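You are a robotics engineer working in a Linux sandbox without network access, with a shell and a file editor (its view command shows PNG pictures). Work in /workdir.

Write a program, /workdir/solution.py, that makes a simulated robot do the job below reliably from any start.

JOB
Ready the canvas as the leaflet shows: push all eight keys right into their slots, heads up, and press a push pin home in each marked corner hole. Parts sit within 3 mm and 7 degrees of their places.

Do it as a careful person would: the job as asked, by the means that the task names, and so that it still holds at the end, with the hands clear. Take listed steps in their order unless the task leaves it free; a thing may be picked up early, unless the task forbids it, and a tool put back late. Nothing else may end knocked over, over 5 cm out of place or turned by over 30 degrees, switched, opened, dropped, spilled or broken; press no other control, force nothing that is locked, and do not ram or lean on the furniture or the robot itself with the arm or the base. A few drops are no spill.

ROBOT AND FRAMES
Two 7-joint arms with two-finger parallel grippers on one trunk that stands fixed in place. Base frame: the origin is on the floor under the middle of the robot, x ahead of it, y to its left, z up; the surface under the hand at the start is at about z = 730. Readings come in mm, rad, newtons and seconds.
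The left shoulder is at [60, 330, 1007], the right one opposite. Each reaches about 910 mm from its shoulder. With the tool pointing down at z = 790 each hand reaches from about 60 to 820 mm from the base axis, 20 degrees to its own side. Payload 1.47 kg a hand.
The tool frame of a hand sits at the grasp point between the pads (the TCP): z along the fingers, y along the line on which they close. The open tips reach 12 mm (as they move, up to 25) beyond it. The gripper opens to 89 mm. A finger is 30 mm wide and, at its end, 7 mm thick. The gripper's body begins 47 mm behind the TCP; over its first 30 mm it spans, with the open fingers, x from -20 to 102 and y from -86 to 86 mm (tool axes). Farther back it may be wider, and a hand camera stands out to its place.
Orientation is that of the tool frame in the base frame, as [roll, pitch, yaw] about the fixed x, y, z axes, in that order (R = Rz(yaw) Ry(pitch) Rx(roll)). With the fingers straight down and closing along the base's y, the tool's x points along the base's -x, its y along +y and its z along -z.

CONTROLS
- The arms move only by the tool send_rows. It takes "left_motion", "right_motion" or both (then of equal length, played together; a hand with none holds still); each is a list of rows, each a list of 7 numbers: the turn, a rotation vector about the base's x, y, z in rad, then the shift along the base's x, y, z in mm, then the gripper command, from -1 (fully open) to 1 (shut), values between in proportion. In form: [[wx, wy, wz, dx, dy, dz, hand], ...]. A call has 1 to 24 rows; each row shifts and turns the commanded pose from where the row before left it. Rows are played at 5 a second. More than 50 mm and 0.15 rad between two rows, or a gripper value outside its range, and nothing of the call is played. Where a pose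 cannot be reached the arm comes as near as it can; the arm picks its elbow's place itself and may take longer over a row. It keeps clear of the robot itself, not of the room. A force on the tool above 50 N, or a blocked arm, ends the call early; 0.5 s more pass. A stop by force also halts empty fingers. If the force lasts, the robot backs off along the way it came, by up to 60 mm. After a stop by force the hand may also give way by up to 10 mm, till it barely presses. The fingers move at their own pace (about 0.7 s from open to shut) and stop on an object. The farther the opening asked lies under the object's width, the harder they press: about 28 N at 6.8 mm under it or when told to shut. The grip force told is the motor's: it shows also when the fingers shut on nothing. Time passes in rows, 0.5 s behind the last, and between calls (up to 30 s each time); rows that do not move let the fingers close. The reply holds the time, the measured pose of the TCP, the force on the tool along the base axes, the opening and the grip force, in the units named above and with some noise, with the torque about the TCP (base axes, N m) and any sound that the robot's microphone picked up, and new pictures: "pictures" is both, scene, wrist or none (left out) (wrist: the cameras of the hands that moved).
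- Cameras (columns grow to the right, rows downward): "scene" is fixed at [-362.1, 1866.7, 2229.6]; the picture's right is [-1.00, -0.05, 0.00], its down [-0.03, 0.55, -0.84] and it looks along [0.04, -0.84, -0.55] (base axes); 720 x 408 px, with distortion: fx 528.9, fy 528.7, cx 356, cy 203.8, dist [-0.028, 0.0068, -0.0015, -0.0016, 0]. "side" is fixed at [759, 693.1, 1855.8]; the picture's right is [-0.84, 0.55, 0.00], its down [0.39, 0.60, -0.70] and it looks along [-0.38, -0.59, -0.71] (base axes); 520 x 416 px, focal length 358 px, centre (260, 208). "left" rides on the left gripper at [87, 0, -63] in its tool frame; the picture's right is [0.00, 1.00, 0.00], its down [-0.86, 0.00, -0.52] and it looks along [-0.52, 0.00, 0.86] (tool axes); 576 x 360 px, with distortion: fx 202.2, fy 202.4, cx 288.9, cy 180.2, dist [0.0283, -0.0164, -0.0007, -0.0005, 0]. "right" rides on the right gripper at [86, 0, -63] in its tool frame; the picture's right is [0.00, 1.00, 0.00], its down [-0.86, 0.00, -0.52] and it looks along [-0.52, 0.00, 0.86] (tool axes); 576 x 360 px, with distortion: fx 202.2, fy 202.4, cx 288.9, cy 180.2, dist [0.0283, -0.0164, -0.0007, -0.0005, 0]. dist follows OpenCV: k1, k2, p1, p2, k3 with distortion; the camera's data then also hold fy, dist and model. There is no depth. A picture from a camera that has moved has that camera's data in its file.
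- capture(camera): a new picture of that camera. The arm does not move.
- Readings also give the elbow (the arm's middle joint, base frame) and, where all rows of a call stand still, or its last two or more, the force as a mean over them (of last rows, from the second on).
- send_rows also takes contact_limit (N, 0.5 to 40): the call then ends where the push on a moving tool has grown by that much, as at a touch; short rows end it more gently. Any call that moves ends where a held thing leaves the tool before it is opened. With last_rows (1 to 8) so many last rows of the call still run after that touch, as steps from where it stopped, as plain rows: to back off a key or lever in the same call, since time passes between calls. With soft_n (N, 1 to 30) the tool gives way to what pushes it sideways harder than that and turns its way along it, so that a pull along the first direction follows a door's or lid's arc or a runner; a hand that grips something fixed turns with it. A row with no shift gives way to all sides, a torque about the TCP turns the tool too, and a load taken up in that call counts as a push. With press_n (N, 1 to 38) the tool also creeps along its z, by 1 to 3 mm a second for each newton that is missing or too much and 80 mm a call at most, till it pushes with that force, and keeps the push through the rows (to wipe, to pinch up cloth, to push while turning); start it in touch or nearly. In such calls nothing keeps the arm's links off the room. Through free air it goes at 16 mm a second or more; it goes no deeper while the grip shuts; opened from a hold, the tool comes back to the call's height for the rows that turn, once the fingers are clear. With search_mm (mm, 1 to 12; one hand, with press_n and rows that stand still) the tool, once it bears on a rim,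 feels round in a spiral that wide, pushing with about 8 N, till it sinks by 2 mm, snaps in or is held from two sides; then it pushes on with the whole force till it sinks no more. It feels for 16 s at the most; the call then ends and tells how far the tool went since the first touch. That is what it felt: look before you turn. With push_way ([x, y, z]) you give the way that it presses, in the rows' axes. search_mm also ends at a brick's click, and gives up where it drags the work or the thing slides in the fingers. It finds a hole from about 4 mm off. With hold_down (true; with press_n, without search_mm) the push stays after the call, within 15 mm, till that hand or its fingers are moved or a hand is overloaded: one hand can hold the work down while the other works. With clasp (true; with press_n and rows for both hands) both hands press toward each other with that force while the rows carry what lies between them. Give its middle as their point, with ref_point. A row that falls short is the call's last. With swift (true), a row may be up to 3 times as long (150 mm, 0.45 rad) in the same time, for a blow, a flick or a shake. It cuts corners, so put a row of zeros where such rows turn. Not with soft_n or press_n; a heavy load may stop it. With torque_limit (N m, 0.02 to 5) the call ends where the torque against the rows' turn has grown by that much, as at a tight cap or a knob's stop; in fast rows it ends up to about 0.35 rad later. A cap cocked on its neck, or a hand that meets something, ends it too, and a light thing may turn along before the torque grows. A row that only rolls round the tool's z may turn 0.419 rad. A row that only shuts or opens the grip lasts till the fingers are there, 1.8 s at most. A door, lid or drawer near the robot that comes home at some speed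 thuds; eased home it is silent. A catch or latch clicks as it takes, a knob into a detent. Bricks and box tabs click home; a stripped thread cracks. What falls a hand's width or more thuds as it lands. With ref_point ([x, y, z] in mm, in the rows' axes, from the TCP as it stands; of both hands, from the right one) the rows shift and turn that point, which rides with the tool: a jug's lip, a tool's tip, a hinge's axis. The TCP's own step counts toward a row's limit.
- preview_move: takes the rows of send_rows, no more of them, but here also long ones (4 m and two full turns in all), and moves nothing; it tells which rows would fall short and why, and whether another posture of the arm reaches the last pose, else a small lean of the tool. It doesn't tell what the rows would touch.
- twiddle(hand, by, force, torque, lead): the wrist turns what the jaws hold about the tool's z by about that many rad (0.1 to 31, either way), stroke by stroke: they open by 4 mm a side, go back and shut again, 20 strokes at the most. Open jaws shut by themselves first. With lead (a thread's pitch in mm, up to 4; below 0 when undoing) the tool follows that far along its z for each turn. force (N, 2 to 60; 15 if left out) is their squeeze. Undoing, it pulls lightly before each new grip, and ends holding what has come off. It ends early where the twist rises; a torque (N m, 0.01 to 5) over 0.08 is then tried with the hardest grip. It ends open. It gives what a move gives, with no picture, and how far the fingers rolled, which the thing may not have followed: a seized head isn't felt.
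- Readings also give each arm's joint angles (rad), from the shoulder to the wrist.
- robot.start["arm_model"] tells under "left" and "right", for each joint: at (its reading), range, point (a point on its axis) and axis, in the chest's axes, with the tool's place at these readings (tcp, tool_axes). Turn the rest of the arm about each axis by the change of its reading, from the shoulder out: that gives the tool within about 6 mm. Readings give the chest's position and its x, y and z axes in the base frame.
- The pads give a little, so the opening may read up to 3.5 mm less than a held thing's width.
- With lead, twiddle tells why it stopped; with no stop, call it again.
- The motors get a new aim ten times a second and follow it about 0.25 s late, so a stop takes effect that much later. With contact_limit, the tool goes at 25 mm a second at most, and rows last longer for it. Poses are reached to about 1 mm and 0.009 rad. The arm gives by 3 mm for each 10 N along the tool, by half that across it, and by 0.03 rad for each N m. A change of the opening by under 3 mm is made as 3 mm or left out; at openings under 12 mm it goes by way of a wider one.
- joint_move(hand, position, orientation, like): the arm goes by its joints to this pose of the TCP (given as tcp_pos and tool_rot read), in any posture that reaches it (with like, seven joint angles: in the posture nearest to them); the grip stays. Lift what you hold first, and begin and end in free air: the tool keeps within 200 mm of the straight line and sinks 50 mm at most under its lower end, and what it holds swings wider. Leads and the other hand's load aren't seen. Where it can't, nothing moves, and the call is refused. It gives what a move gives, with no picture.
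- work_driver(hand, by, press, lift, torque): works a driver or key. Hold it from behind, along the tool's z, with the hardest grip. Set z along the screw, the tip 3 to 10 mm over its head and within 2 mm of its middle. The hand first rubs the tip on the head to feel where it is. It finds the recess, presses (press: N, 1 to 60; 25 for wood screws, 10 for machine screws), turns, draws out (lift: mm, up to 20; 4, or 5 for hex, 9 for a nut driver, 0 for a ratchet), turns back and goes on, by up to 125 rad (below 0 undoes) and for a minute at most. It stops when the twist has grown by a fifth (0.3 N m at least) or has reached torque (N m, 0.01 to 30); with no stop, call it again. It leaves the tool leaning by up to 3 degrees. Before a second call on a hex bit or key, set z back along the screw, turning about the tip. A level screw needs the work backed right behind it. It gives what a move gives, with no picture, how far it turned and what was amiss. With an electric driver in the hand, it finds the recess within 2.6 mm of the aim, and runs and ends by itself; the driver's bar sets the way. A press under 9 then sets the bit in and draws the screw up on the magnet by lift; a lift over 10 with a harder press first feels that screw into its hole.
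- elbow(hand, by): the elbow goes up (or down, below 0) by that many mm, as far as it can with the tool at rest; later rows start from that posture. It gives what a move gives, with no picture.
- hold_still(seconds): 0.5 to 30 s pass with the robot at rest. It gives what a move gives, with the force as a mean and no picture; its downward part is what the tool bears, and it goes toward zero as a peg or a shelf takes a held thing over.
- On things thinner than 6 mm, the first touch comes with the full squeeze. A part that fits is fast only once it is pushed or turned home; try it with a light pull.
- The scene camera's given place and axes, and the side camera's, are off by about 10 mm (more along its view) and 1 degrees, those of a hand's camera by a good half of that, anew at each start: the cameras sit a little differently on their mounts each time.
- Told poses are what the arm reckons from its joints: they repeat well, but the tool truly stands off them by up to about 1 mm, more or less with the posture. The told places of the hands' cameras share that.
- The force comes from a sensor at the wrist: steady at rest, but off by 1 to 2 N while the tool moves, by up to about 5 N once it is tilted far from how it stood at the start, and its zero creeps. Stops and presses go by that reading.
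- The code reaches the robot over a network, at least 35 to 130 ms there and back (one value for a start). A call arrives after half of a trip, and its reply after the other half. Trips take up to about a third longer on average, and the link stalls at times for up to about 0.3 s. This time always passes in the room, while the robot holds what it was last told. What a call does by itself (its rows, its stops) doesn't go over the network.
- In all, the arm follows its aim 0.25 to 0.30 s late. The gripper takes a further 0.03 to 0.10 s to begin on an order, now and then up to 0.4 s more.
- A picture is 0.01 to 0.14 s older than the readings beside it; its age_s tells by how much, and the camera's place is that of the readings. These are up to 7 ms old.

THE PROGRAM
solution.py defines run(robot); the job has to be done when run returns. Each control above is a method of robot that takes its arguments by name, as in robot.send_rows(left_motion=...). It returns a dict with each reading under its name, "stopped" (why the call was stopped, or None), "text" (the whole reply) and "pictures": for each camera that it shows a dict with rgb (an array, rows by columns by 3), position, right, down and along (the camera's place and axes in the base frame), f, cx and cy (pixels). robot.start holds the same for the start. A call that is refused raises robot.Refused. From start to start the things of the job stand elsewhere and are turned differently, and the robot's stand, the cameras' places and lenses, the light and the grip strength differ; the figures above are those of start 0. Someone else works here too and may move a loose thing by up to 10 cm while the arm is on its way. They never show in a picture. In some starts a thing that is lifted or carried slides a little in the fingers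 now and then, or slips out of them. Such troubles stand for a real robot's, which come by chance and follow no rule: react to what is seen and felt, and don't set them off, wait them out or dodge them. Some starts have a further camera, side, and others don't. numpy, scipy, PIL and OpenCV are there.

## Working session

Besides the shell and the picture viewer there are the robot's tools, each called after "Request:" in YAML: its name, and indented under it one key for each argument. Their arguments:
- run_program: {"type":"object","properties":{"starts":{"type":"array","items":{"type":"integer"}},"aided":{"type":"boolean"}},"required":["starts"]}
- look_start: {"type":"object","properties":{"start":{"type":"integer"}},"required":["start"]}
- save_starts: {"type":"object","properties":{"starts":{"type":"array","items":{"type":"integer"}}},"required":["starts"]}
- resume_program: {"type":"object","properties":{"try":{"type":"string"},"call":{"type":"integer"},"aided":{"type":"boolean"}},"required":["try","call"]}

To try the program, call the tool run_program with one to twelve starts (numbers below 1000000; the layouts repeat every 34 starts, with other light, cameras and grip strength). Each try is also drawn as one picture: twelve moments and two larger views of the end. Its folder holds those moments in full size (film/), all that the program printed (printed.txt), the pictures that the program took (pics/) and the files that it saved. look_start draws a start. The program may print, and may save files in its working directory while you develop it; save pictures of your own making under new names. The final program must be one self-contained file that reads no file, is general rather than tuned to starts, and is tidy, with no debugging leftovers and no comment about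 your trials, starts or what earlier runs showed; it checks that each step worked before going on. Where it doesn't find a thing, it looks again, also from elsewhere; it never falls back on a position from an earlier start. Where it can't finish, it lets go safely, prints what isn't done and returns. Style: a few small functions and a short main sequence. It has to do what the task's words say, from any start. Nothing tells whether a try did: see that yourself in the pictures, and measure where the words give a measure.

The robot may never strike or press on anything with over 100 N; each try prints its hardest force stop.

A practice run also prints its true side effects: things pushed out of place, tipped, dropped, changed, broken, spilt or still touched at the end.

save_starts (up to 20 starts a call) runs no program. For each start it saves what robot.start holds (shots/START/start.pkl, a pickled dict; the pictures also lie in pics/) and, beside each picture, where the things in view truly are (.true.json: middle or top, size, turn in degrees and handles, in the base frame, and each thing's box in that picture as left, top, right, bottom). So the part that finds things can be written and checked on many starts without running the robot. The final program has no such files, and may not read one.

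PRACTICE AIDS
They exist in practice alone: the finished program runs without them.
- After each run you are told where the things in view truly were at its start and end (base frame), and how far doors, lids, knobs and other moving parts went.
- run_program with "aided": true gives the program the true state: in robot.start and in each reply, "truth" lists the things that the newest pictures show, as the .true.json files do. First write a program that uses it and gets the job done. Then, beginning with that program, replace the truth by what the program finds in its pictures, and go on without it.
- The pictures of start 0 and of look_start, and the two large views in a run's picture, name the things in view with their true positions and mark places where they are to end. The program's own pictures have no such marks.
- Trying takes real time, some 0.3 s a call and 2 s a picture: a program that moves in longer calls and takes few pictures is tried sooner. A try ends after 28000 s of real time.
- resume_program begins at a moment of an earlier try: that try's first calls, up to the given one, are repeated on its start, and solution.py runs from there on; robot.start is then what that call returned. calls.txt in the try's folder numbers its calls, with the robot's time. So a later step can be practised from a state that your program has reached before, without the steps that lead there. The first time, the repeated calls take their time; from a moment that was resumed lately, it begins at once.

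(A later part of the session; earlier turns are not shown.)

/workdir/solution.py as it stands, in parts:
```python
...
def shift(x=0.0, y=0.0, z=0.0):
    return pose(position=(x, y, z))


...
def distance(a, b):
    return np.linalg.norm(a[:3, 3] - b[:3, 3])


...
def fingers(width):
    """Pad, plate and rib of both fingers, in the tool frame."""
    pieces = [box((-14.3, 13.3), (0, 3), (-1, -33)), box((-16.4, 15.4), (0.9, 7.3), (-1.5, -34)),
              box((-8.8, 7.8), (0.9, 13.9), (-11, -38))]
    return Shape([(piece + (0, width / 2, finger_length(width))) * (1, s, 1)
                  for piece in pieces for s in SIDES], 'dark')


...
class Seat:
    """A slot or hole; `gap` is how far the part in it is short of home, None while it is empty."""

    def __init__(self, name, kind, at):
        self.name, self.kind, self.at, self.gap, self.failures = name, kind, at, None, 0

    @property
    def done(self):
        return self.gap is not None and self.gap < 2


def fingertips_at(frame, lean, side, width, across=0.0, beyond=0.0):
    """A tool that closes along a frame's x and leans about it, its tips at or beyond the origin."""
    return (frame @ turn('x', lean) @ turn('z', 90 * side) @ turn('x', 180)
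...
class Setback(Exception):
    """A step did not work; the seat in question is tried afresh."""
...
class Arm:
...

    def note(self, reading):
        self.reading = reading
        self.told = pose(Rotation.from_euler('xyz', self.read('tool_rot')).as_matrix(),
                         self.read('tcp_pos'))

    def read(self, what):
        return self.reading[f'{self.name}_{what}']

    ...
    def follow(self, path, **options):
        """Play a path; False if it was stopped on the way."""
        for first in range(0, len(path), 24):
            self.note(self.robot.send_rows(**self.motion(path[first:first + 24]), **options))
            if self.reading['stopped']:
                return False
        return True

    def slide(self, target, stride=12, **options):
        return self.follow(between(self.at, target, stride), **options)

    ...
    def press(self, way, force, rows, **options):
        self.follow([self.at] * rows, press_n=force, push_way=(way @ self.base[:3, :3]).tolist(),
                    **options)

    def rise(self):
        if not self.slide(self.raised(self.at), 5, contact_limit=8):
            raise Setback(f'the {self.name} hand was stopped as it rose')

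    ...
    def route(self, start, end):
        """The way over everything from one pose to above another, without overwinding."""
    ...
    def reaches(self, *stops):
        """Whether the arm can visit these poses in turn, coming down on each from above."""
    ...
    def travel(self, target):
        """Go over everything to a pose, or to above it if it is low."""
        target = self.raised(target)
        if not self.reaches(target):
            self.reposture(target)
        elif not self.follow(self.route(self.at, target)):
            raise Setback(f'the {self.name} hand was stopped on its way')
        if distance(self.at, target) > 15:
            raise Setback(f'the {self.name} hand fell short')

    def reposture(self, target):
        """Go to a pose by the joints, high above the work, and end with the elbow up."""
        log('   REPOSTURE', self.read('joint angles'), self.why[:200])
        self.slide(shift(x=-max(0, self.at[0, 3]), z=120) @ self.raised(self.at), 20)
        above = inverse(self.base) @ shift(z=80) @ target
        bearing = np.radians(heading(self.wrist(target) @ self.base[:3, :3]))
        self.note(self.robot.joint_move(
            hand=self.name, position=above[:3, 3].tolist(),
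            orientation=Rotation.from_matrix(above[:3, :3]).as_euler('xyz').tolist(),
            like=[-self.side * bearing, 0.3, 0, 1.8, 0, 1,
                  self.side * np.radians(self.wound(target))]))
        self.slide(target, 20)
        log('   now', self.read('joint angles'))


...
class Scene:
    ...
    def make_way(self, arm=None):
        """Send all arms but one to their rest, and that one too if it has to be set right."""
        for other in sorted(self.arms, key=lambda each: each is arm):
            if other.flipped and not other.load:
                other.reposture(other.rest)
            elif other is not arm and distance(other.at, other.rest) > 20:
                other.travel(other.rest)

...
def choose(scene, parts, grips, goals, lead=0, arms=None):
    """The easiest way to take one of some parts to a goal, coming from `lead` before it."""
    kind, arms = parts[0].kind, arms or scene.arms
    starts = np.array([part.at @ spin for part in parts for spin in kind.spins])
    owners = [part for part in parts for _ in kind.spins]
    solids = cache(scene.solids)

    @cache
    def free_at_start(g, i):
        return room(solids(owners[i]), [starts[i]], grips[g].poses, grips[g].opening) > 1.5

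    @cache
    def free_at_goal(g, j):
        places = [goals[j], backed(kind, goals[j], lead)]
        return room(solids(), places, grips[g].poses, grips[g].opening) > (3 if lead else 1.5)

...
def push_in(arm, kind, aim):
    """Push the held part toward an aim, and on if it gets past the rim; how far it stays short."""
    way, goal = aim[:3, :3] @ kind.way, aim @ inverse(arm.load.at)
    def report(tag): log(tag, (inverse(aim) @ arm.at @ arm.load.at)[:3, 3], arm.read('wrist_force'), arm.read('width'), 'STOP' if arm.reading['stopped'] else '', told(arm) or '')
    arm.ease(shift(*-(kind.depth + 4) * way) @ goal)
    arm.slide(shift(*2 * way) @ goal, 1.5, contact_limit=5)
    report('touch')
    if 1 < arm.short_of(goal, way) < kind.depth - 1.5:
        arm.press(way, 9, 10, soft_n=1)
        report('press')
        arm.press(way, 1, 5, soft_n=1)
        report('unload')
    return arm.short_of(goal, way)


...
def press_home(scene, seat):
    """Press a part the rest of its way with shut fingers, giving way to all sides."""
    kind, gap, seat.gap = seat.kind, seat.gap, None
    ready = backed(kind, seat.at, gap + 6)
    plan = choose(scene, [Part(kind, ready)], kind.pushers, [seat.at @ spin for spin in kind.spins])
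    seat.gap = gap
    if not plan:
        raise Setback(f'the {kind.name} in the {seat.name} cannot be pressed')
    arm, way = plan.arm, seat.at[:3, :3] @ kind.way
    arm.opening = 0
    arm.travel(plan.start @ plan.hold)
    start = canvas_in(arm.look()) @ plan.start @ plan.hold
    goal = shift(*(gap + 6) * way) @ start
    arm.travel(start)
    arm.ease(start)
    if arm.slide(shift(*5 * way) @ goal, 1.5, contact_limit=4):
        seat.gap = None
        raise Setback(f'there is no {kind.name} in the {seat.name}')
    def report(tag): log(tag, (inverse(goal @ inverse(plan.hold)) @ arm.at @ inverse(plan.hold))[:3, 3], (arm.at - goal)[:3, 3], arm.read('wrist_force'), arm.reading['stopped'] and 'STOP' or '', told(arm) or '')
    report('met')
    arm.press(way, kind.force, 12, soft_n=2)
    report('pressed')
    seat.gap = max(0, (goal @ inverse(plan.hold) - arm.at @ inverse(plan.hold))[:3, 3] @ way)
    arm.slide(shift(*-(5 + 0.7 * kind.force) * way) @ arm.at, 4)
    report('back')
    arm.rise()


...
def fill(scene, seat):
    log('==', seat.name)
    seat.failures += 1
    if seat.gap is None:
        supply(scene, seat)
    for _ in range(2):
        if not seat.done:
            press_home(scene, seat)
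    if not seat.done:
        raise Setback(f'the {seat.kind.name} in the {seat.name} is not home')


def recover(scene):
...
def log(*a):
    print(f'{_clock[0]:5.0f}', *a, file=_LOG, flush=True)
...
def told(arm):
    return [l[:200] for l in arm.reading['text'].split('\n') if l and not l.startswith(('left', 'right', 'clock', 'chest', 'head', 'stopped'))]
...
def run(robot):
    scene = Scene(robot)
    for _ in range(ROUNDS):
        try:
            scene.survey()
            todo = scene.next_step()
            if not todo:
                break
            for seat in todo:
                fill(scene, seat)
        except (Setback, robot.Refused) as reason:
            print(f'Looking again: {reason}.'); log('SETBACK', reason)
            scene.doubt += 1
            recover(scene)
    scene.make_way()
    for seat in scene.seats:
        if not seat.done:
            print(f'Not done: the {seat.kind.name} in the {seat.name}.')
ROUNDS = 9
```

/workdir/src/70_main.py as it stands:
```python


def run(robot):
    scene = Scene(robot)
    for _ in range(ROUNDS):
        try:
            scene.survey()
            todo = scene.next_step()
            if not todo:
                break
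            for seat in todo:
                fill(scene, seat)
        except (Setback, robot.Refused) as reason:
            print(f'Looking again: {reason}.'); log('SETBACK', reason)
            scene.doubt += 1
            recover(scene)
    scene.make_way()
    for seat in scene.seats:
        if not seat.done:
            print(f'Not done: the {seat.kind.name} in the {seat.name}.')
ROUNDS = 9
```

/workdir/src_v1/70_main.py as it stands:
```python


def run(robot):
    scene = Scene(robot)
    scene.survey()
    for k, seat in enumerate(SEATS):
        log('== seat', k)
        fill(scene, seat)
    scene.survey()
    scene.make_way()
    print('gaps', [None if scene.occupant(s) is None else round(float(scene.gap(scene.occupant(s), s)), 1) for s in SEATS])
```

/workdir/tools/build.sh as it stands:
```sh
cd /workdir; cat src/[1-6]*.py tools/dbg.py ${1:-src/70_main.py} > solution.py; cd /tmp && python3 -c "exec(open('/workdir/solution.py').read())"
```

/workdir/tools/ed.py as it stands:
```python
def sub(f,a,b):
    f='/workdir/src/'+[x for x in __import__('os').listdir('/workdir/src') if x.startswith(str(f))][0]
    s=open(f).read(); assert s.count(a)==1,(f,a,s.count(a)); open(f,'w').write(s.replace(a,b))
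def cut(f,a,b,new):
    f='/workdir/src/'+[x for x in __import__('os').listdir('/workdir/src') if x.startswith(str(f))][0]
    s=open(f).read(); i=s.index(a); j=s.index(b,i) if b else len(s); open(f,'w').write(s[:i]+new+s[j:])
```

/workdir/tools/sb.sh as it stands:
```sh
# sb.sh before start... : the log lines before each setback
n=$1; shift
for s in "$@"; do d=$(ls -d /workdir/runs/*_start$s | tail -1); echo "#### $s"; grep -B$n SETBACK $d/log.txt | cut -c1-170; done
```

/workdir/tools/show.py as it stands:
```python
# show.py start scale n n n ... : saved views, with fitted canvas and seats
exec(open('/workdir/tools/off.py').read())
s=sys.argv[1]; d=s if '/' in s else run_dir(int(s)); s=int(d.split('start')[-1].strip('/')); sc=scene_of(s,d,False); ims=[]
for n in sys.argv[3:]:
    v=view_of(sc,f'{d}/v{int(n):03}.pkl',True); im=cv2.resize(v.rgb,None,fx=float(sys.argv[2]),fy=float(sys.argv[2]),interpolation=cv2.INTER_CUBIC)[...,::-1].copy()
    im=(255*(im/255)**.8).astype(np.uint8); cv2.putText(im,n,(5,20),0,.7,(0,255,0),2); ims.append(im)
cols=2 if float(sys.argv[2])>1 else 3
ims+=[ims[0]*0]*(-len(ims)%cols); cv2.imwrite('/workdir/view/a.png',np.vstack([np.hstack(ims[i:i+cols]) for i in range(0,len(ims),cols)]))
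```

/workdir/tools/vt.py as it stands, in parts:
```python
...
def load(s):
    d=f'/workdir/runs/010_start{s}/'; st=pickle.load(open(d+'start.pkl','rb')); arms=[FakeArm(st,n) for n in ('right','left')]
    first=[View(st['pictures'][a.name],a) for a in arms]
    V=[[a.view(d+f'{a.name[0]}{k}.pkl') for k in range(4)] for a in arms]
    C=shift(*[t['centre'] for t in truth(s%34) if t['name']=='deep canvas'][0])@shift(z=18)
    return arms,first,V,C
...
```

```bash
cd /workdir; cat > /tmp/e.py <<'E'
exec(open('/workdir/tools/ed.py').read())
cut(40,'''    @property
    def flipped(self):''','''    def note(''','''    @property
    def strained(self):
        """Whether the shoulder is winding up or the wrist has turned over, which costs reach."""
        angles = self.read('joint angles')
        return abs(angles[0]) > 1.8 or abs(angles[4]) > 2.2 or angles[5] < 0

''')
cut(40,'''        if not self.reaches(target):
            self.reposture''','''    def reposture(''','''        if self.reaches(target) and not self.follow(self.route(self.at, target)):
            raise Setback(f'the {self.name} hand was stopped on its way')
        if distance(self.at, target) > 8 or abs(self.read('joint angles')[0]) > 2.6:
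            self.reposture(target)
        if distance(self.at, target) > 15:
            raise Setback(f'the {self.name} hand fell short')

''')
sub(40,'''    def rise(self):''','''    def bear(self, way, force):
        """Press with a growing force, holding the line as the arm gives; returns the push's shift."""
        line, idle, total = self.at, np.array(self.read('wrist_force')), np.zeros(3)
        for _ in range(14):
            missing = force - self.base[:3, :3] @ (idle - self.read('wrist_force')) @ way
            log('   bear', (self.at - line)[:3, 3], self.read('wrist_force'), told(self) or '')
            if missing < 2:
                break
            step = (line - self.at)[:3, 3]
            step += (min(5, 0.4 * missing) - step @ way) * way
            total += step
            if not self.slide(shift(*step) @ self.at, 3):
                break
        return total

    def rise(self):''')
sub(50,'other.flipped','other.strained')
sub(60,'''    arm.press(way, kind.force, 12, soft_n=2)
''','''    pushed = arm.bear(way, kind.force)
''')
sub(60,'''shift(*-(5 + 0.7 * kind.force) * way) @ arm.at, 4)''','''shift(*-pushed - 3 * way) @ arm.at, 4)''')
sub(60,'with shut fingers, giving way to all sides.','with shut fingers.')
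sub(60,'arm.slide(shift(*2 * way) @ goal, 1.5','arm.slide(shift(*6 * way) @ goal, 1.5')
sub(55,'''    solids = cache(scene.solids)
''','''    solids, margin = cache(scene.solids), 1.5 - 0.5 * min(scene.doubt, 4)
''')
sub(55,'grips[g].opening) > 1.5','grips[g].opening) > margin')
sub(55,'> (3 if lead else 1.5)','> margin + 1.5 * bool(lead)')
sub(60,'''is not home')
''','''is not home')
    scene.doubt = 0
''')
sub(70,"log('SETBACK', reason)","log('SETBACK', reason, [(a.reading['stopped'], a.read('wrist_force'), a.read('width')) for a in scene.arms if a.reading['stopped']])")
sub(70,'ROUNDS = 9','ROUNDS = 12')
E
python3 /tmp/e.py && bash tools/build.sh && python3 -m pyflakes solution.py; grep -n "heard\|stopped" runs/015_start60/printed.txt | head; sed -n 1,3p runs/015_start60/calls.txt; python3 - <<'E'
import pickle
p=pickle.load(open('/workdir/runs/015_start60/v020.pkl','rb')); print(p['r']['text']); print(p['r'].keys())
E
```

```text
1:Looking again: the right hand was stopped on its way.
1 0.2 s preview_move
2 3.8 s send_rows
3 3.9 s preview_move
clock: 202.6
left_tcp_pos: [549.1, 245.6, 899.1]
left_tool_rot: [-3.14, -0.002, -1.653]
left_wrist_force: [-0.3, 0.1, 0.0]
left_torque: [-0.04, -0.02, 0.02]
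left_width: 88.8
left_grasp_force: 0.1
left_joint angles: [0.822, 0.204, -0.684, 2.047, 0.162, 0.941, -1.6]
left_elbow: [152.0, 280.0, 1286.1]
right_tcp_pos: [399.9, -519.6, 1019.6]
right_tool_rot: [-3.14, 0.003, 1.567]
right_wrist_force: [-0.4, 0.0, -0.1]
right_torque: [-0.01, -0.06, 0.0]
right_width: 88.8
right_grasp_force: 0.1
right_joint angles: [1.354, -1.417, -0.932, 2.072, -1.091, 2.033, -1.117]
right_elbow: [39.8, -616.9, 1083.1]
left joints allow a turn about the tool's z of: [1.396, -5.236]
chest position: [-0.2, -0.1, 1006.9]
chest axes: [[1.0, 0.0, 0.0], [0.0, 1.0, 0.0], [0.0, 0.0, 1.0]]
dict_keys(['stopped', 'text', 'clock', 'left_tcp_pos', 'left_tool_rot', 'left_wrist_force', 'left_torque', 'left_width', 'left_grasp_force', 'left_joint angles', 'left_elbow', 'right_tcp_pos', 'right_tool_rot', 'right_wrist_force', 'right_torque', 'right_width', 'right_grasp_force', 'right_joint angles', 'right_elbow', "left joints allow a turn about the tool's z of", 'chest position', 'chest axes'])
python3.13: No module named pyflakes
```

```bash
cd /workdir; cat > /tmp/e.py <<'E'
exec(open('/workdir/tools/ed.py').read())
sub(40,'return abs(angles[0]) > 1.8 or abs','return abs(angles[0]) > 1.8 or angles[1] < -0.8 or abs')
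sub(40,"self.why[:200])","getattr(self, 'why', '')[:120])")
E
python3 /tmp/e.py && bash tools/build.sh && python3 -c "import ast;ast.parse(open('solution.py').read())"
```

```text
(no output)
```

Request:
run_program:
  starts: [93,79,96,99,66,67]

```text
start 93: the program ran to its end; ended at 818 s after 593 calls; force stops 0; side effects: none; picture: runs/016_start93/film.png
truly, at the start (base frame, mm): canvas key middle [464.0, 199.0, 748.0], turned 150.0 degrees; canvas key middle [501.0, -243.0, 748.0], turned 93.0 degrees; canvas key middle [554.0, 183.0, 748.0], turned -85.0 degrees; canvas key middle [554.0, -243.0, 748.0], turned 88.0 degrees; canvas key middle [611.0, 183.0, 748.0], turned -94.0 degrees; canvas key middle [611.0, -243.0, 748.0], turned 93.0 degrees; canvas key middle [664.0, 183.0, 748.0], turned -85.0 degrees; canvas key middle [664.0, -243.0, 748.0], turned 88.0 degrees; push pin middle [449.0, 88.0, 751.0], turned 31.0 degrees; push pin middle [475.0, 0.0, 764.0], turned -90.0 degrees; push pin middle [475.0, -60.0, 764.0], turned -90.0 degrees; push pin middle [457.0, -192.0, 751.0], turned 144.0 degrees; canvas parts board middle [600.0, -30.0, 743.0], turned -90.0 degrees; deep canvas middle [630.0, -30.0, 759.0], turned -90.0 degrees
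truly, at the end (base frame, mm): canvas key middle [689.0, 53.0, 763.0], turned 0.0 degrees; canvas key middle [572.0, -114.0, 763.0], turned -179.0 degrees; canvas key middle [573.0, 53.0, 763.0], turned 180.0 degrees; canvas key middle [690.0, 53.0, 769.0], turned 90.0 degrees; canvas key middle [573.0, -115.0, 769.0], turned -91.0 degrees; canvas key middle [689.0, -115.0, 763.0], turned 0.0 degrees; canvas key middle [690.0, -115.0, 769.0], turned -90.0 degrees; canvas key middle [573.0, 53.0, 769.0], turned 90.0 degrees; push pin middle [544.0, -143.0, 785.0], turned 169.0 degrees; push pin middle [718.0, 81.0, 785.0], turned -62.0 degrees; push pin middle [545.0, 81.0, 785.0], turned -72.0 degrees; push pin middle [717.0, -143.0, 785.0], turned 136.0 degrees
Looking again: the grip on a key failed.

start 79: the program ran to its end; ended at 857 s after 589 calls; force stops 0; side effects: none; picture: runs/016_start79/film.png
truly, at the start (base frame, mm): canvas key middle [451.0, 283.0, 748.0], turned -94.0 degrees; canvas key middle [451.0, -143.0, 748.0], turned 93.0 degrees; canvas key middle [504.0, 283.0, 748.0], turned -85.0 degrees; canvas key middle [505.0, -143.0, 748.0], turned 88.0 degrees; canvas key middle [561.0, 283.0, 748.0], turned -94.0 degrees; canvas key middle [561.0, -143.0, 748.0], turned 93.0 degrees; canvas key middle [614.0, 283.0, 748.0], turned -85.0 degrees; canvas key middle [615.0, -143.0, 748.0], turned 88.0 degrees; push pin middle [408.0, 190.0, 751.0], turned -134.0 degrees; push pin middle [425.0, 100.0, 764.0], turned -90.0 degrees; push pin middle [425.0, 40.0, 764.0], turned -90.0 degrees; push pin middle [395.0, -50.0, 751.0], turned 150.0 degrees; deep canvas middle [580.0, 70.0, 759.0], turned -90.0 degrees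; canvas parts board middle [550.0, 70.0, 743.0], turned -90.0 degrees
truly, at the end (base frame, mm): canvas key middle [638.0, 154.0, 763.0], turned 0.0 degrees; canvas key middle [638.0, -15.0, 763.0], turned 0.0 degrees; canvas key middle [522.0, 154.0, 763.0], turned 180.0 degrees; canvas key middle [521.0, -14.0, 763.0], turned 180.0 degrees; canvas key middle [638.0, -14.0, 769.0], turned -90.0 degrees; canvas key middle [638.0, 153.0, 769.0], turned 89.0 degrees; canvas key middle [521.0, -14.0, 769.0], turned -90.0 degrees; canvas key middle [522.0, 154.0, 769.0], turned 90.0 degrees; push pin middle [666.0, -42.0, 785.0], turned -131.0 degrees; push pin middle [667.0, 182.0, 785.0], turned -75.0 degrees; push pin middle [494.0, 182.0, 785.0], turned -74.0 degrees; push pin middle [493.0, -42.0, 785.0], turned -121.0 degrees; purple poured coaster middle [615.0, -655.0, 734.0], turned -86.0 degrees

start 96: the program ran to its end; ended at 1066 s after 739 calls; force stops 0; side effects: none; picture: runs/016_start96/film.png
truly, at the start (base frame, mm): canvas key middle [551.0, 233.0, 748.0], turned -94.0 degrees; canvas key middle [551.0, -193.0, 748.0], turned 93.0 degrees; canvas key middle [604.0, 233.0, 748.0], turned -85.0 degrees; canvas key middle [605.0, -193.0, 748.0], turned 88.0 degrees; canvas key middle [661.0, 233.0, 748.0], turned -94.0 degrees; canvas key middle [661.0, -193.0, 748.0], turned 93.0 degrees; canvas key middle [714.0, 233.0, 748.0], turned -85.0 degrees; canvas key middle [715.0, -193.0, 748.0], turned 88.0 degrees; push pin middle [531.0, 140.0, 751.0], turned -127.0 degrees; push pin middle [525.0, 50.0, 764.0], turned -90.0 degrees; push pin middle [525.0, -10.0, 764.0], turned -90.0 degrees; push pin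 middle [544.0, -83.0, 752.0], turned 159.0 degrees; canvas parts board middle [650.0, 20.0, 743.0], turned -90.0 degrees; deep canvas middle [680.0, 20.0, 759.0], turned -90.0 degrees
truly, at the end (base frame, mm): canvas key middle [739.0, 104.0, 763.0], turned 0.0 degrees; canvas key middle [739.0, -65.0, 763.0], turned 0.0 degrees; canvas key middle [623.0, 103.0, 763.0], turned 179.0 degrees; canvas key middle [623.0, -64.0, 763.0], turned -180.0 degrees; canvas key middle [740.0, -64.0, 769.0], turned -90.0 degrees; canvas key middle [740.0, 103.0, 769.0], turned 90.0 degrees; canvas key middle [623.0, -64.0, 769.0], turned -90.0 degrees; canvas key middle [623.0, 103.0, 769.0], turned 90.0 degrees; push pin middle [768.0, -93.0, 785.0], turned -153.0 degrees; push pin middle [768.0, 131.0, 785.0], turned -77.0 degrees; push pin middle [595.0, 131.0, 785.0], turned -76.0 degrees; push pin middle [595.0, -92.0, 785.0], turned -72.0 degrees
Looking again: the right hand was stopped as it rose.
Looking again: the left hand was stopped as it rose.
Looking again: no pin can be taken to the near right hole.

start 99: the program ran to its end; ended at 700 s after 513 calls; force stops 0; side effects: none; picture: runs/016_start99/film.png
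truly, at the start (base frame, mm): canvas key middle [551.0, 133.0, 748.0], turned -94.0 degrees; canvas key middle [551.0, -293.0, 748.0], turned 93.0 degrees; canvas key middle [604.0, 133.0, 748.0], turned -85.0 degrees; canvas key middle [604.0, -293.0, 748.0], turned 88.0 degrees; canvas key middle [661.0, 133.0, 748.0], turned -94.0 degrees; canvas key middle [661.0, -293.0, 748.0], turned 93.0 degrees; canvas key middle [714.0, 133.0, 748.0], turned -85.0 degrees; canvas key middle [714.0, -293.0, 748.0], turned 88.0 degrees; push pin middle [503.0, 90.0, 752.0], turned 164.0 degrees; push pin middle [525.0, -50.0, 764.0], turned -90.0 degrees; push pin middle [525.0, -110.0, 764.0], turned -90.0 degrees; push pin middle [474.0, -167.0, 743.0], turned 123.0 degrees; canvas parts board middle [650.0, -80.0, 743.0], turned -90.0 degrees; deep canvas middle [680.0, -80.0, 759.0], turned -90.0 degrees
truly, at the end (base frame, mm): canvas key middle [739.0, 4.0, 763.0], turned 0.0 degrees; canvas key middle [623.0, 3.0, 763.0], turned 180.0 degrees; canvas key middle [622.0, -164.0, 763.0], turned -180.0 degrees; canvas key middle [740.0, -163.0, 769.0], turned -90.0 degrees; canvas key middle [623.0, 3.0, 769.0], turned 90.0 degrees; canvas key middle [623.0, -164.0, 769.0], turned -90.0 degrees; canvas key middle [740.0, 3.0, 769.0], turned 90.0 degrees; push pin middle [594.0, -193.0, 785.0], turned 165.0 degrees; push pin middle [767.0, 31.0, 785.0], turned -105.0 degrees; push pin middle [594.0, 31.0, 785.0], turned -77.0 degrees; push pin middle [767.0, -193.0, 785.0], turned -148.0 degrees

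start 66: the program ran to its end; ended at 824 s after 574 calls; force stops 0; side effects: none; picture: runs/016_start66/film.png
truly, at the start (base frame, mm): canvas key middle [401.0, 283.0, 748.0], turned -94.0 degrees; canvas key middle [367.0, -147.0, 748.0], turned 44.0 degrees; canvas key middle [454.0, 283.0, 748.0], turned -85.0 degrees; canvas key middle [454.0, -143.0, 748.0], turned 88.0 degrees; canvas key middle [511.0, 283.0, 748.0], turned -94.0 degrees; canvas key middle [511.0, -143.0, 748.0], turned 93.0 degrees; canvas key middle [564.0, 283.0, 748.0], turned -85.0 degrees; canvas key middle [564.0, -143.0, 748.0], turned 88.0 degrees; push pin middle [375.0, 155.0, 764.0], turned -90.0 degrees; push pin middle [375.0, 100.0, 764.0], turned -90.0 degrees; push pin middle [375.0, 40.0, 764.0], turned -90.0 degrees; push pin middle [343.0, -55.0, 751.0], turned 144.0 degrees; deep canvas middle [530.0, 70.0, 759.0], turned -90.0 degrees; canvas parts board middle [500.0, 70.0, 743.0], turned -90.0 degrees
truly, at the end (base frame, mm): canvas key middle [588.0, 155.0, 763.0], turned 0.0 degrees; canvas key middle [471.0, -14.0, 763.0], turned 180.0 degrees; canvas key middle [472.0, 155.0, 763.0], turned 180.0 degrees; canvas key middle [588.0, -13.0, 763.0], turned 0.0 degrees; canvas key middle [589.0, -14.0, 769.0], turned -90.0 degrees; canvas key middle [588.0, 154.0, 769.0], turned 90.0 degrees; canvas key middle [471.0, -14.0, 769.0], turned -90.0 degrees; canvas key middle [472.0, 154.0, 769.0], turned 90.0 degrees; push pin middle [616.0, 182.0, 785.0], turned -89.0 degrees; push pin middle [443.0, 182.0, 785.0], turned -70.0 degrees; push pin middle [616.0, -42.0, 785.0], turned -76.0 degrees; push pin middle [443.0, -42.0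, 785.0], turned -110.0 degrees; purple poured coaster middle [565.0, -655.0, 734.0], turned -86.0 degrees
Looking again: the grip on a key failed.

start 67: the program ran to its end; ended at 861 s after 626 calls; force stops 0; side effects: none; picture: runs/016_start67/film.png
truly, at the start (base frame, mm): canvas key middle [401.0, 283.0, 748.0], turned -94.0 degrees; canvas key middle [401.0, -143.0, 748.0], turned 93.0 degrees; canvas key middle [454.0, 283.0, 748.0], turned -85.0 degrees; canvas key middle [454.0, -143.0, 748.0], turned 88.0 degrees; canvas key middle [511.0, 283.0, 748.0], turned -94.0 degrees; canvas key middle [511.0, -143.0, 748.0], turned 93.0 degrees; canvas key middle [564.0, 283.0, 748.0], turned -85.0 degrees; canvas key middle [564.0, -143.0, 748.0], turned 88.0 degrees; push pin middle [349.0, 230.0, 751.0], turned -99.0 degrees; push pin middle [375.0, 100.0, 764.0], turned -90.0 degrees; push pin middle [343.0, 26.0, 751.0], turned -156.0 degrees; push pin middle [375.0, -15.0, 764.0], turned -90.0 degrees; deep canvas middle [530.0, 70.0, 759.0], turned -90.0 degrees; canvas parts board middle [500.0, 70.0, 743.0], turned -90.0 degrees
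truly, at the end (base frame, mm): canvas key middle [588.0, 153.0, 763.0], turned 0.0 degrees; canvas key middle [472.0, -14.0, 763.0], turned -179.0 degrees; canvas key middle [472.0, 153.0, 763.0], turned -180.0 degrees; canvas key middle [588.0, -15.0, 763.0], turned 0.0 degrees; canvas key middle [589.0, -14.0, 769.0], turned -90.0 degrees; canvas key middle [588.0, 154.0, 769.0], turned 90.0 degrees; canvas key middle [472.0, -14.0, 769.0], turned -90.0 degrees; canvas key middle [472.0, 153.0, 769.0], turned 90.0 degrees; push pin middle [443.0, -42.0, 785.0], turned -168.0 degrees; push pin middle [616.0, 182.0, 785.0], turned -64.0 degrees; push pin middle [616.0, -42.0, 785.0], turned 36.0 degrees; push pin middle [443.0, 182.0, 785.0], turned -59.0 degrees; purple poured coaster middle [565.0, -655.0, 734.0], turned -86.0 degrees
Looking again: it found no way there; nothing moved.
```

```bash
cd /workdir; bash tools/sb.sh 9 96 67 | cut -c1-220; grep -E "gaps" runs/016_start99/log.txt | cut -c1-200; grep -c REPOSTURE runs/016*/log.txt
```

```text
#### 96
  273 v25 canvas 0.85 [-0.97  0.13  0.13] 0.05
  273 load 0.60 rot [-0.16 -1.62  0.03] mid [-0.83  0.05  0.98] 59 60 59
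  284 touch [ 1.02 -0.13 -0.52] [-0.4, -0.8, -0.3] 7.9 STOP 
  288 == upper near left slot
  288    REPOSTURE [1.094, -1.058, -1.04, 2.114, -0.859, 1.698, -1.314] every row is in reach
  294    now [-0.473, -0.302, -0.03, 2.197, -0.014, 1.246, -2.063]
  294 PLAN right key 8 [  38. -243.   -5.] lean 12@-178 camz 0.2 w -12 r 617 -> [-54.  55.  18.] lean 10@180 camz 0.2 w -38 r 663 risk 2.7
  297 v26 refit key 0.87 [ 1.   -0.76  0.55]
  305 gripped 7.9 [-0.16  0.24 -0.05] [-0.4, 0.7, 2.4]
  309 SETBACK the right hand was stopped as it rose [('stopped in row 17 (right hand): the held thing left the tool; the commanded pose is now the measured one', [-0.1, -
--
  371 v35 refit key 0.99 [ 0.31 -0.1   0.22]
  378 gripped 7.9 [ 0.47 -0.29  0.73] [0.2, 0.3, 2.3]
  385 v36 canvas 0.88 [-0.24 -0.37  0.58] -0.01
  385 load 0.91 rot [ 0.16 -0.57 -0.25] mid [-1.35  0.03 -0.31] 90 90 91
  395 touch [0.71 0.32 0.2 ] [-0.4, -0.3, 0.1] 7.9 STOP 
  399 == upper far right slot
  405 PLAN left key 8 [ 22. 241.  -6.] lean 31@-177 camz 0.5 w 14 r 521 -> [ 48. -55.  17.] lean 30@180 camz 0.5 w 34 r 655 risk 4.2
  410 v37 refit key 0.98 [-0.29 -0.65  0.24]
  417 gripped 7.9 [-0.72  0.57 -0.37] [-0.5, 0.7, 2.4]
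  420 SETBACK the left hand was stopped as it rose [('stopped in row 14 (left hand): the held thing left the tool; the commanded pose is now the measured one', [-0.3, 0.6
--
  827    bear [ 0.5   0.42 -6.6 ] [-4.2, 1.9, 22.6] ['heard: snap']
  828    bear [ 0.5   0.22 -6.7 ] [-4.5, 2.0, 27.0] 
  828    bear [ 0.3   0.12 -6.8 ] [-4.7, 1.6, 29.0] 
  829    bear [ 0.4   0.22 -6.8 ] [-5.4, 1.5, 30.8] 
  830    bear [ 0.4   0.22 -6.8 ] [-5.3, 1.3, 30.6] 
  831    bear [ 0.1   0.12 -6.9 ] [-5.2, 1.9, 33.1] 
  831 pressed [ 1.24  2.85 -0.18] [ 0.47  0.35 -0.24] [-5.2, 1.9, 33.1]  
  834 back [0.36 0.72 8.86] [0.57 0.32 8.86] [0.2, 0.6, 0.2]  
  835 == near right hole
  835 SETBACK no pin can be taken to the near right hole []
#### 67
  532    bear [ 0.61 -0.11 -6.1 ] [-6.7, 2.6, 28.0] 
  533    bear [ 0.61 -0.01 -6.1 ] [-7.2, 2.8, 31.8] 
  533 pressed [-0.96  1.63 -0.54] [ 1.39 -0.19 -0.54] [-7.2, 2.8, 31.8]  
  535 back [-0.12 -0.15  8.26] [-0.02  0.12  8.26] [-0.1, -0.1, 0.6]  
  536 == far right hole
  542 PLAN right pin 17.7 [-194.  -69.   -8.] lean 52@-113 camz 0.6 w 64 r 266 -> [  81. -133.   32.] lean 50@-105 camz -0.8 w -115 r 509 risk 2.1
  547 v46 refit pin 0.98 [-0.    0.22 -0.02]
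  555 gripped 17.6 [-4.54  0.28 -0.69] [-5.9, -0.7, 0.9]
  567    REPOSTURE [2.616, -1.319, -1.677, 1.381, 2.363, -0.771, -0.705] every row is in reach
  569 SETBACK it found no way there; nothing moved []
   45 gaps None/1/56 None/1/53 None/2/57 None/-3/52 None/2/71 None/2/78 None/2/63 None/1/68 None/-0/33 None/0/40 None/0/35 None/0/43 loose ppppkkkkkkkk
  233 gaps 0.75/39/53 -1.25/47/52 0.75/42/70 -1.25/51/52 None/5/70 None/4/77 None/3/60 None/7/67 None/-0/45 None/-0/28 None/0/40 None/0/33 loose ppppkkkk
  427 gaps 0.5/39/54 -1.25/49/54 1.0/42/63 -1.25/55/47 -0.25/62/70 0.25/37/79 1.0/68/59 -0.75/42/69 None/-0/44 None/0/25 None/0/43 None/0/35 loose pppp
  691 gaps 0.75/38/54 -1.25/49/55 0.75/43/67 -1.0/54/52 -0.25/66/62 0.25/42/68 1.25/63/70 -0.5/39/78 0.0/48/44 0.0/37/28 -0.25/50/39 -0.75/37/29 loose 
runs/016_start66/log.txt:2
runs/016_start67/log.txt:4
runs/016_start79/log.txt:6
runs/016_start93/log.txt:3
runs/016_start96/log.txt:5
runs/016_start99/log.txt:2
```

View /workdir/runs/016_start99/film.png

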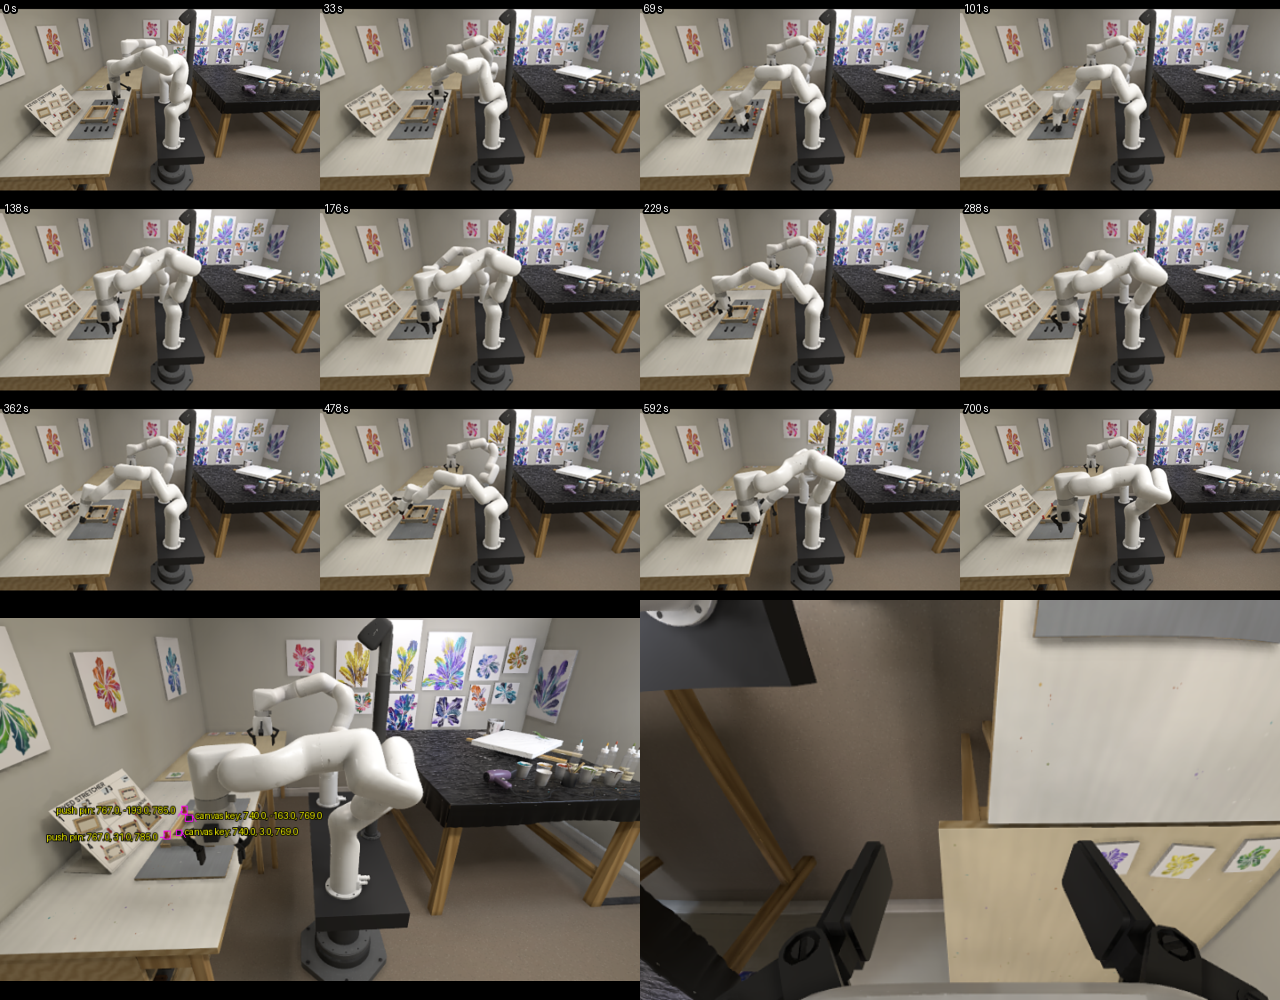

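```bash
cd /workdir; n=$(ls runs/016_start99/v*.pkl | wc -l); python3 tools/show.py 99 1.2 $((n-8)) $((n-5)) $((n-4)) $((n-1)); grep -A45 "found no way" runs/016_start67/log.txt | grep -v bear | cut -c1-200; grep -h -B1 -A1 REPOSTURE runs/016_start79/log.txt | cut -c1-180
```

```text
  569 SETBACK it found no way there; nothing moved []
  570    no goal [ -61. -252.   -6.] lean 45@-30 camz 0.7 w 144 r 566 l short: row 14, 15, 16, 17, 18, 19 (row 14: joint 6, 7 at its end (1 is at the shoulder); short by 6.0 mm and
  570    no goal [  -1. -252.   -6.] lean 45@-30 camz 0.7 w 144 r 626 l short: row 14, 15, 16, 17, 18, 19 (row 14: joint 6, 7 at its end (1 is at the shoulder); short by 15.0 mm an
  570    no goal [ -56. -235.   -6.] lean 45@-0 camz 0.7 w 164 r 614 l short: row 14, 15, 16, 17, 18, 19 (row 14: joint 6, 7 at its end (1 is at the shoulder); short by 18.0 mm an
  570    no goal [ -61. -218.   -6.] lean 45@30 camz 0.7 w -176 r 624 l short: row 12, 13, 14, 15, 16 (row 12: joint 1, 6 at its end (1 is at the shoulder); short by 11.0 mm and 0.
  570    no goal [  -1. -218.   -6.] lean 45@30 camz 0.7 w -174 r 679 l short: row 11, 12, 13, 14, 15, 16 (row 11: joint 1, 6 at its end (1 is at the shoulder); short by 8.0 mm and
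  570    no goal [ -78. -242.    9.] lean 5@-30 camz 0.1 w 130 r 436 l short: row 11, 12, 13, 14 (row 11: joint 6, 7 at its end (1 is at the shoulder); short by 15.0 mm and 0.349 
  570    no goal [ -18. -242.    9.] lean 5@-30 camz 0.1 w 133 r 493 l short: row 11, 12, 13, 14 (row 11: joint 6, 7 at its end (1 is at the shoulder); short by 19.0 mm and 0.489 
  570    no goal [  42. -242.    9.] lean 5@-30 camz 0.1 w 134 r 550 l short: row 10, 11, 12, 13, 14 (row 10: joint 6, 7 at its end (1 is at the shoulder); short by 7.0 mm and 0.1
  570    no goal [ -76. -235.    9.] lean 5@-0 camz 0.1 w 158 r 447 l short: row 11, 12, 13, 14, 15 (row 11: joint 6, 7 at its end (1 is at the shoulder); short by 13.0 mm and 0.
  570    no goal [ -16. -235.    9.] lean 5@-0 camz 0.1 w 161 r 503 l short: row 11, 12, 13, 14, 15 (row 11: joint 6, 7 at its end (1 is at the shoulder); short by 17.0 mm and 0.
  570    no goal [  44. -235.    9.] lean 5@-0 camz 0.1 w 163 r 560 l short: row 10, 11, 12, 13, 14, 15 (row 10: joint 6, 7 at its end (1 is at the shoulder); short by 6.0 mm and
  570    no goal [  42. -228.    9.] lean 5@30 camz 0.1 w -169 r 561 l short: row 11, 12 (row 11: joint 1, 6 at its end (1 is at the shoulder); short by 10.0 mm and 0.087 rad; ano
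  570 PLAN right pin None [  -0. -133.  219.] lean 50@-105 camz -0.8 w -116 r 452 -> [ -18. -228.    9.] lean 5@30 camz 0.1 w -171 r 505 risk 0.0
  577    REPOSTURE [3.019, -0.937, -2.176, 1.328, 2.405, -1.347, 0.335] every row is in reach
  583    REPOSTURE [3.072, -0.883, -2.084, 1.052, 2.428, -1.642, 0.264] every row is in reach
  590    now [-0.463, -0.293, -0.038, 2.189, -0.019, 1.248, -2.065]
  633 survey right 0.94 [530.36  68.99 776.56] -0.25
  633 survey left 0.86 [529.41  69.3  777.32] -0.02
  633 gaps 1.25/44/70 -1.0/51/49 1.0/42/58 -1.0/53/48 -0.25/62/55 -0.25/39/84 -0.25/61/58 0.25/47/72 -0.75/50/24 -0.5/45/28 None/0/42 None/0/13 loose pp
  633 == far right hole
  633 PLAN left pin 17.7 [ -46. -238.   -7.] lean 54@-160 camz 0.8 w 92 r 621 -> [  69. -122.   36.] lean 40@-150 camz -0.6 w -101 r 613 risk 2.1
  642 v55 refit pin 1.00 [-1.11 -0.11  0.02]
  650 gripped 18.0 [ 0.04 -0.21 -0.03] [-0.3, 0.2, 0.7]
  661 v56 canvas 0.87 [ 0.02  0.4  -1.19] 0.35
  661 load 1.00 rot [-2.    1.17  0.54] mid [-0.15  0.06  1.48] 100 100 100
  667 touch [-0.29  0.51 12.43] [0.0, 0.0, 1.1] 18.0 STOP 
  672 touch [ 0.43  0.32 12.5 ] [0.1, -0.1, 1.2] 18.0 STOP 
  677 touch [0.42 0.01 7.49] [0.2, -0.2, 0.9] 18.0 STOP 
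  680 press [0.57 0.1  5.  ] [0.5, 0.4, 8.0] 18.0  
  681 unload [0.54 0.08 5.  ] [0.6, -1.6, 2.9] 18.0  
  690 PLAN right pin 0 [  86. -112.   63.] lean 0@150 camz 0.0 w 32 r 631 -> [  86. -112.   52.] lean 0@180 camz 0.0 w 62 r 630 risk 0.0
  696 v57 canvas 0.87 [-0.52  0.74 -0.94] -0.09
  700 met [ 0.23 -0.04  6.72] [ 0.29 -0.12  6.72] [0.5, 0.1, 1.2] STOP 
  708 pressed [1.42 1.48 0.63] [0.99 0.28 0.62] [-3.8, -4.3, 32.3]  
  710 back [-0.74 -0.54  9.22] [-0.71 -0.13  9.22] [-0.1, -0.8, 0.0]  
  711 == near right hole
   45 == lower far left slot
   45    REPOSTURE [1.925, 0.419, -1.562, 2.201, 0.496, 0.997, 1.651] every row is in reach
   61    now [-0.466, -0.297, -0.038, 2.192, -0.01, 1.246, -2.075]
--
  240 == upper far left slot
  240    REPOSTURE [0.935, -0.846, -1.042, 2.138, -0.707, 1.534, -1.443] every row is in reach
  252    now [-0.466, -0.298, -0.037, 2.194, -0.014, 1.246, -2.068]
  252    REPOSTURE [-1.311, -1.018, 1.431, 2.128, 1.026, 1.391, 1.288] every row is in reach
  260    now [-0.506, -0.3, -0.003, 2.196, 0.0, 1.248, -2.08]
--
  335 == upper far right slot
  341    REPOSTURE [-2.147, 0.923, 2.093, 2.129, -0.761, 1.59, -1.405] every row is in reach
  348    now [-0.476, -0.298, -0.03, 2.192, -0.005, 1.248, -2.068]
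--
  461 == far left hole
  461    REPOSTURE [1.801, 0.164, -1.391, 2.204, 0.201, 0.922, 1.861] every row is in reach
  474    now [-0.466, -0.297, -0.038, 2.194, -0.01, 1.248, -2.072]
--
  747 v53 refit pin 1.00 [-2.01  3.99 -0.18]
  747    REPOSTURE [-2.204, 0.84, 2.094, 2.135, -0.7, 1.527, -1.456] every row is in reach
  756    now [-0.475, -0.297, -0.031, 2.19, -0.01, 1.25, -2.065]
```

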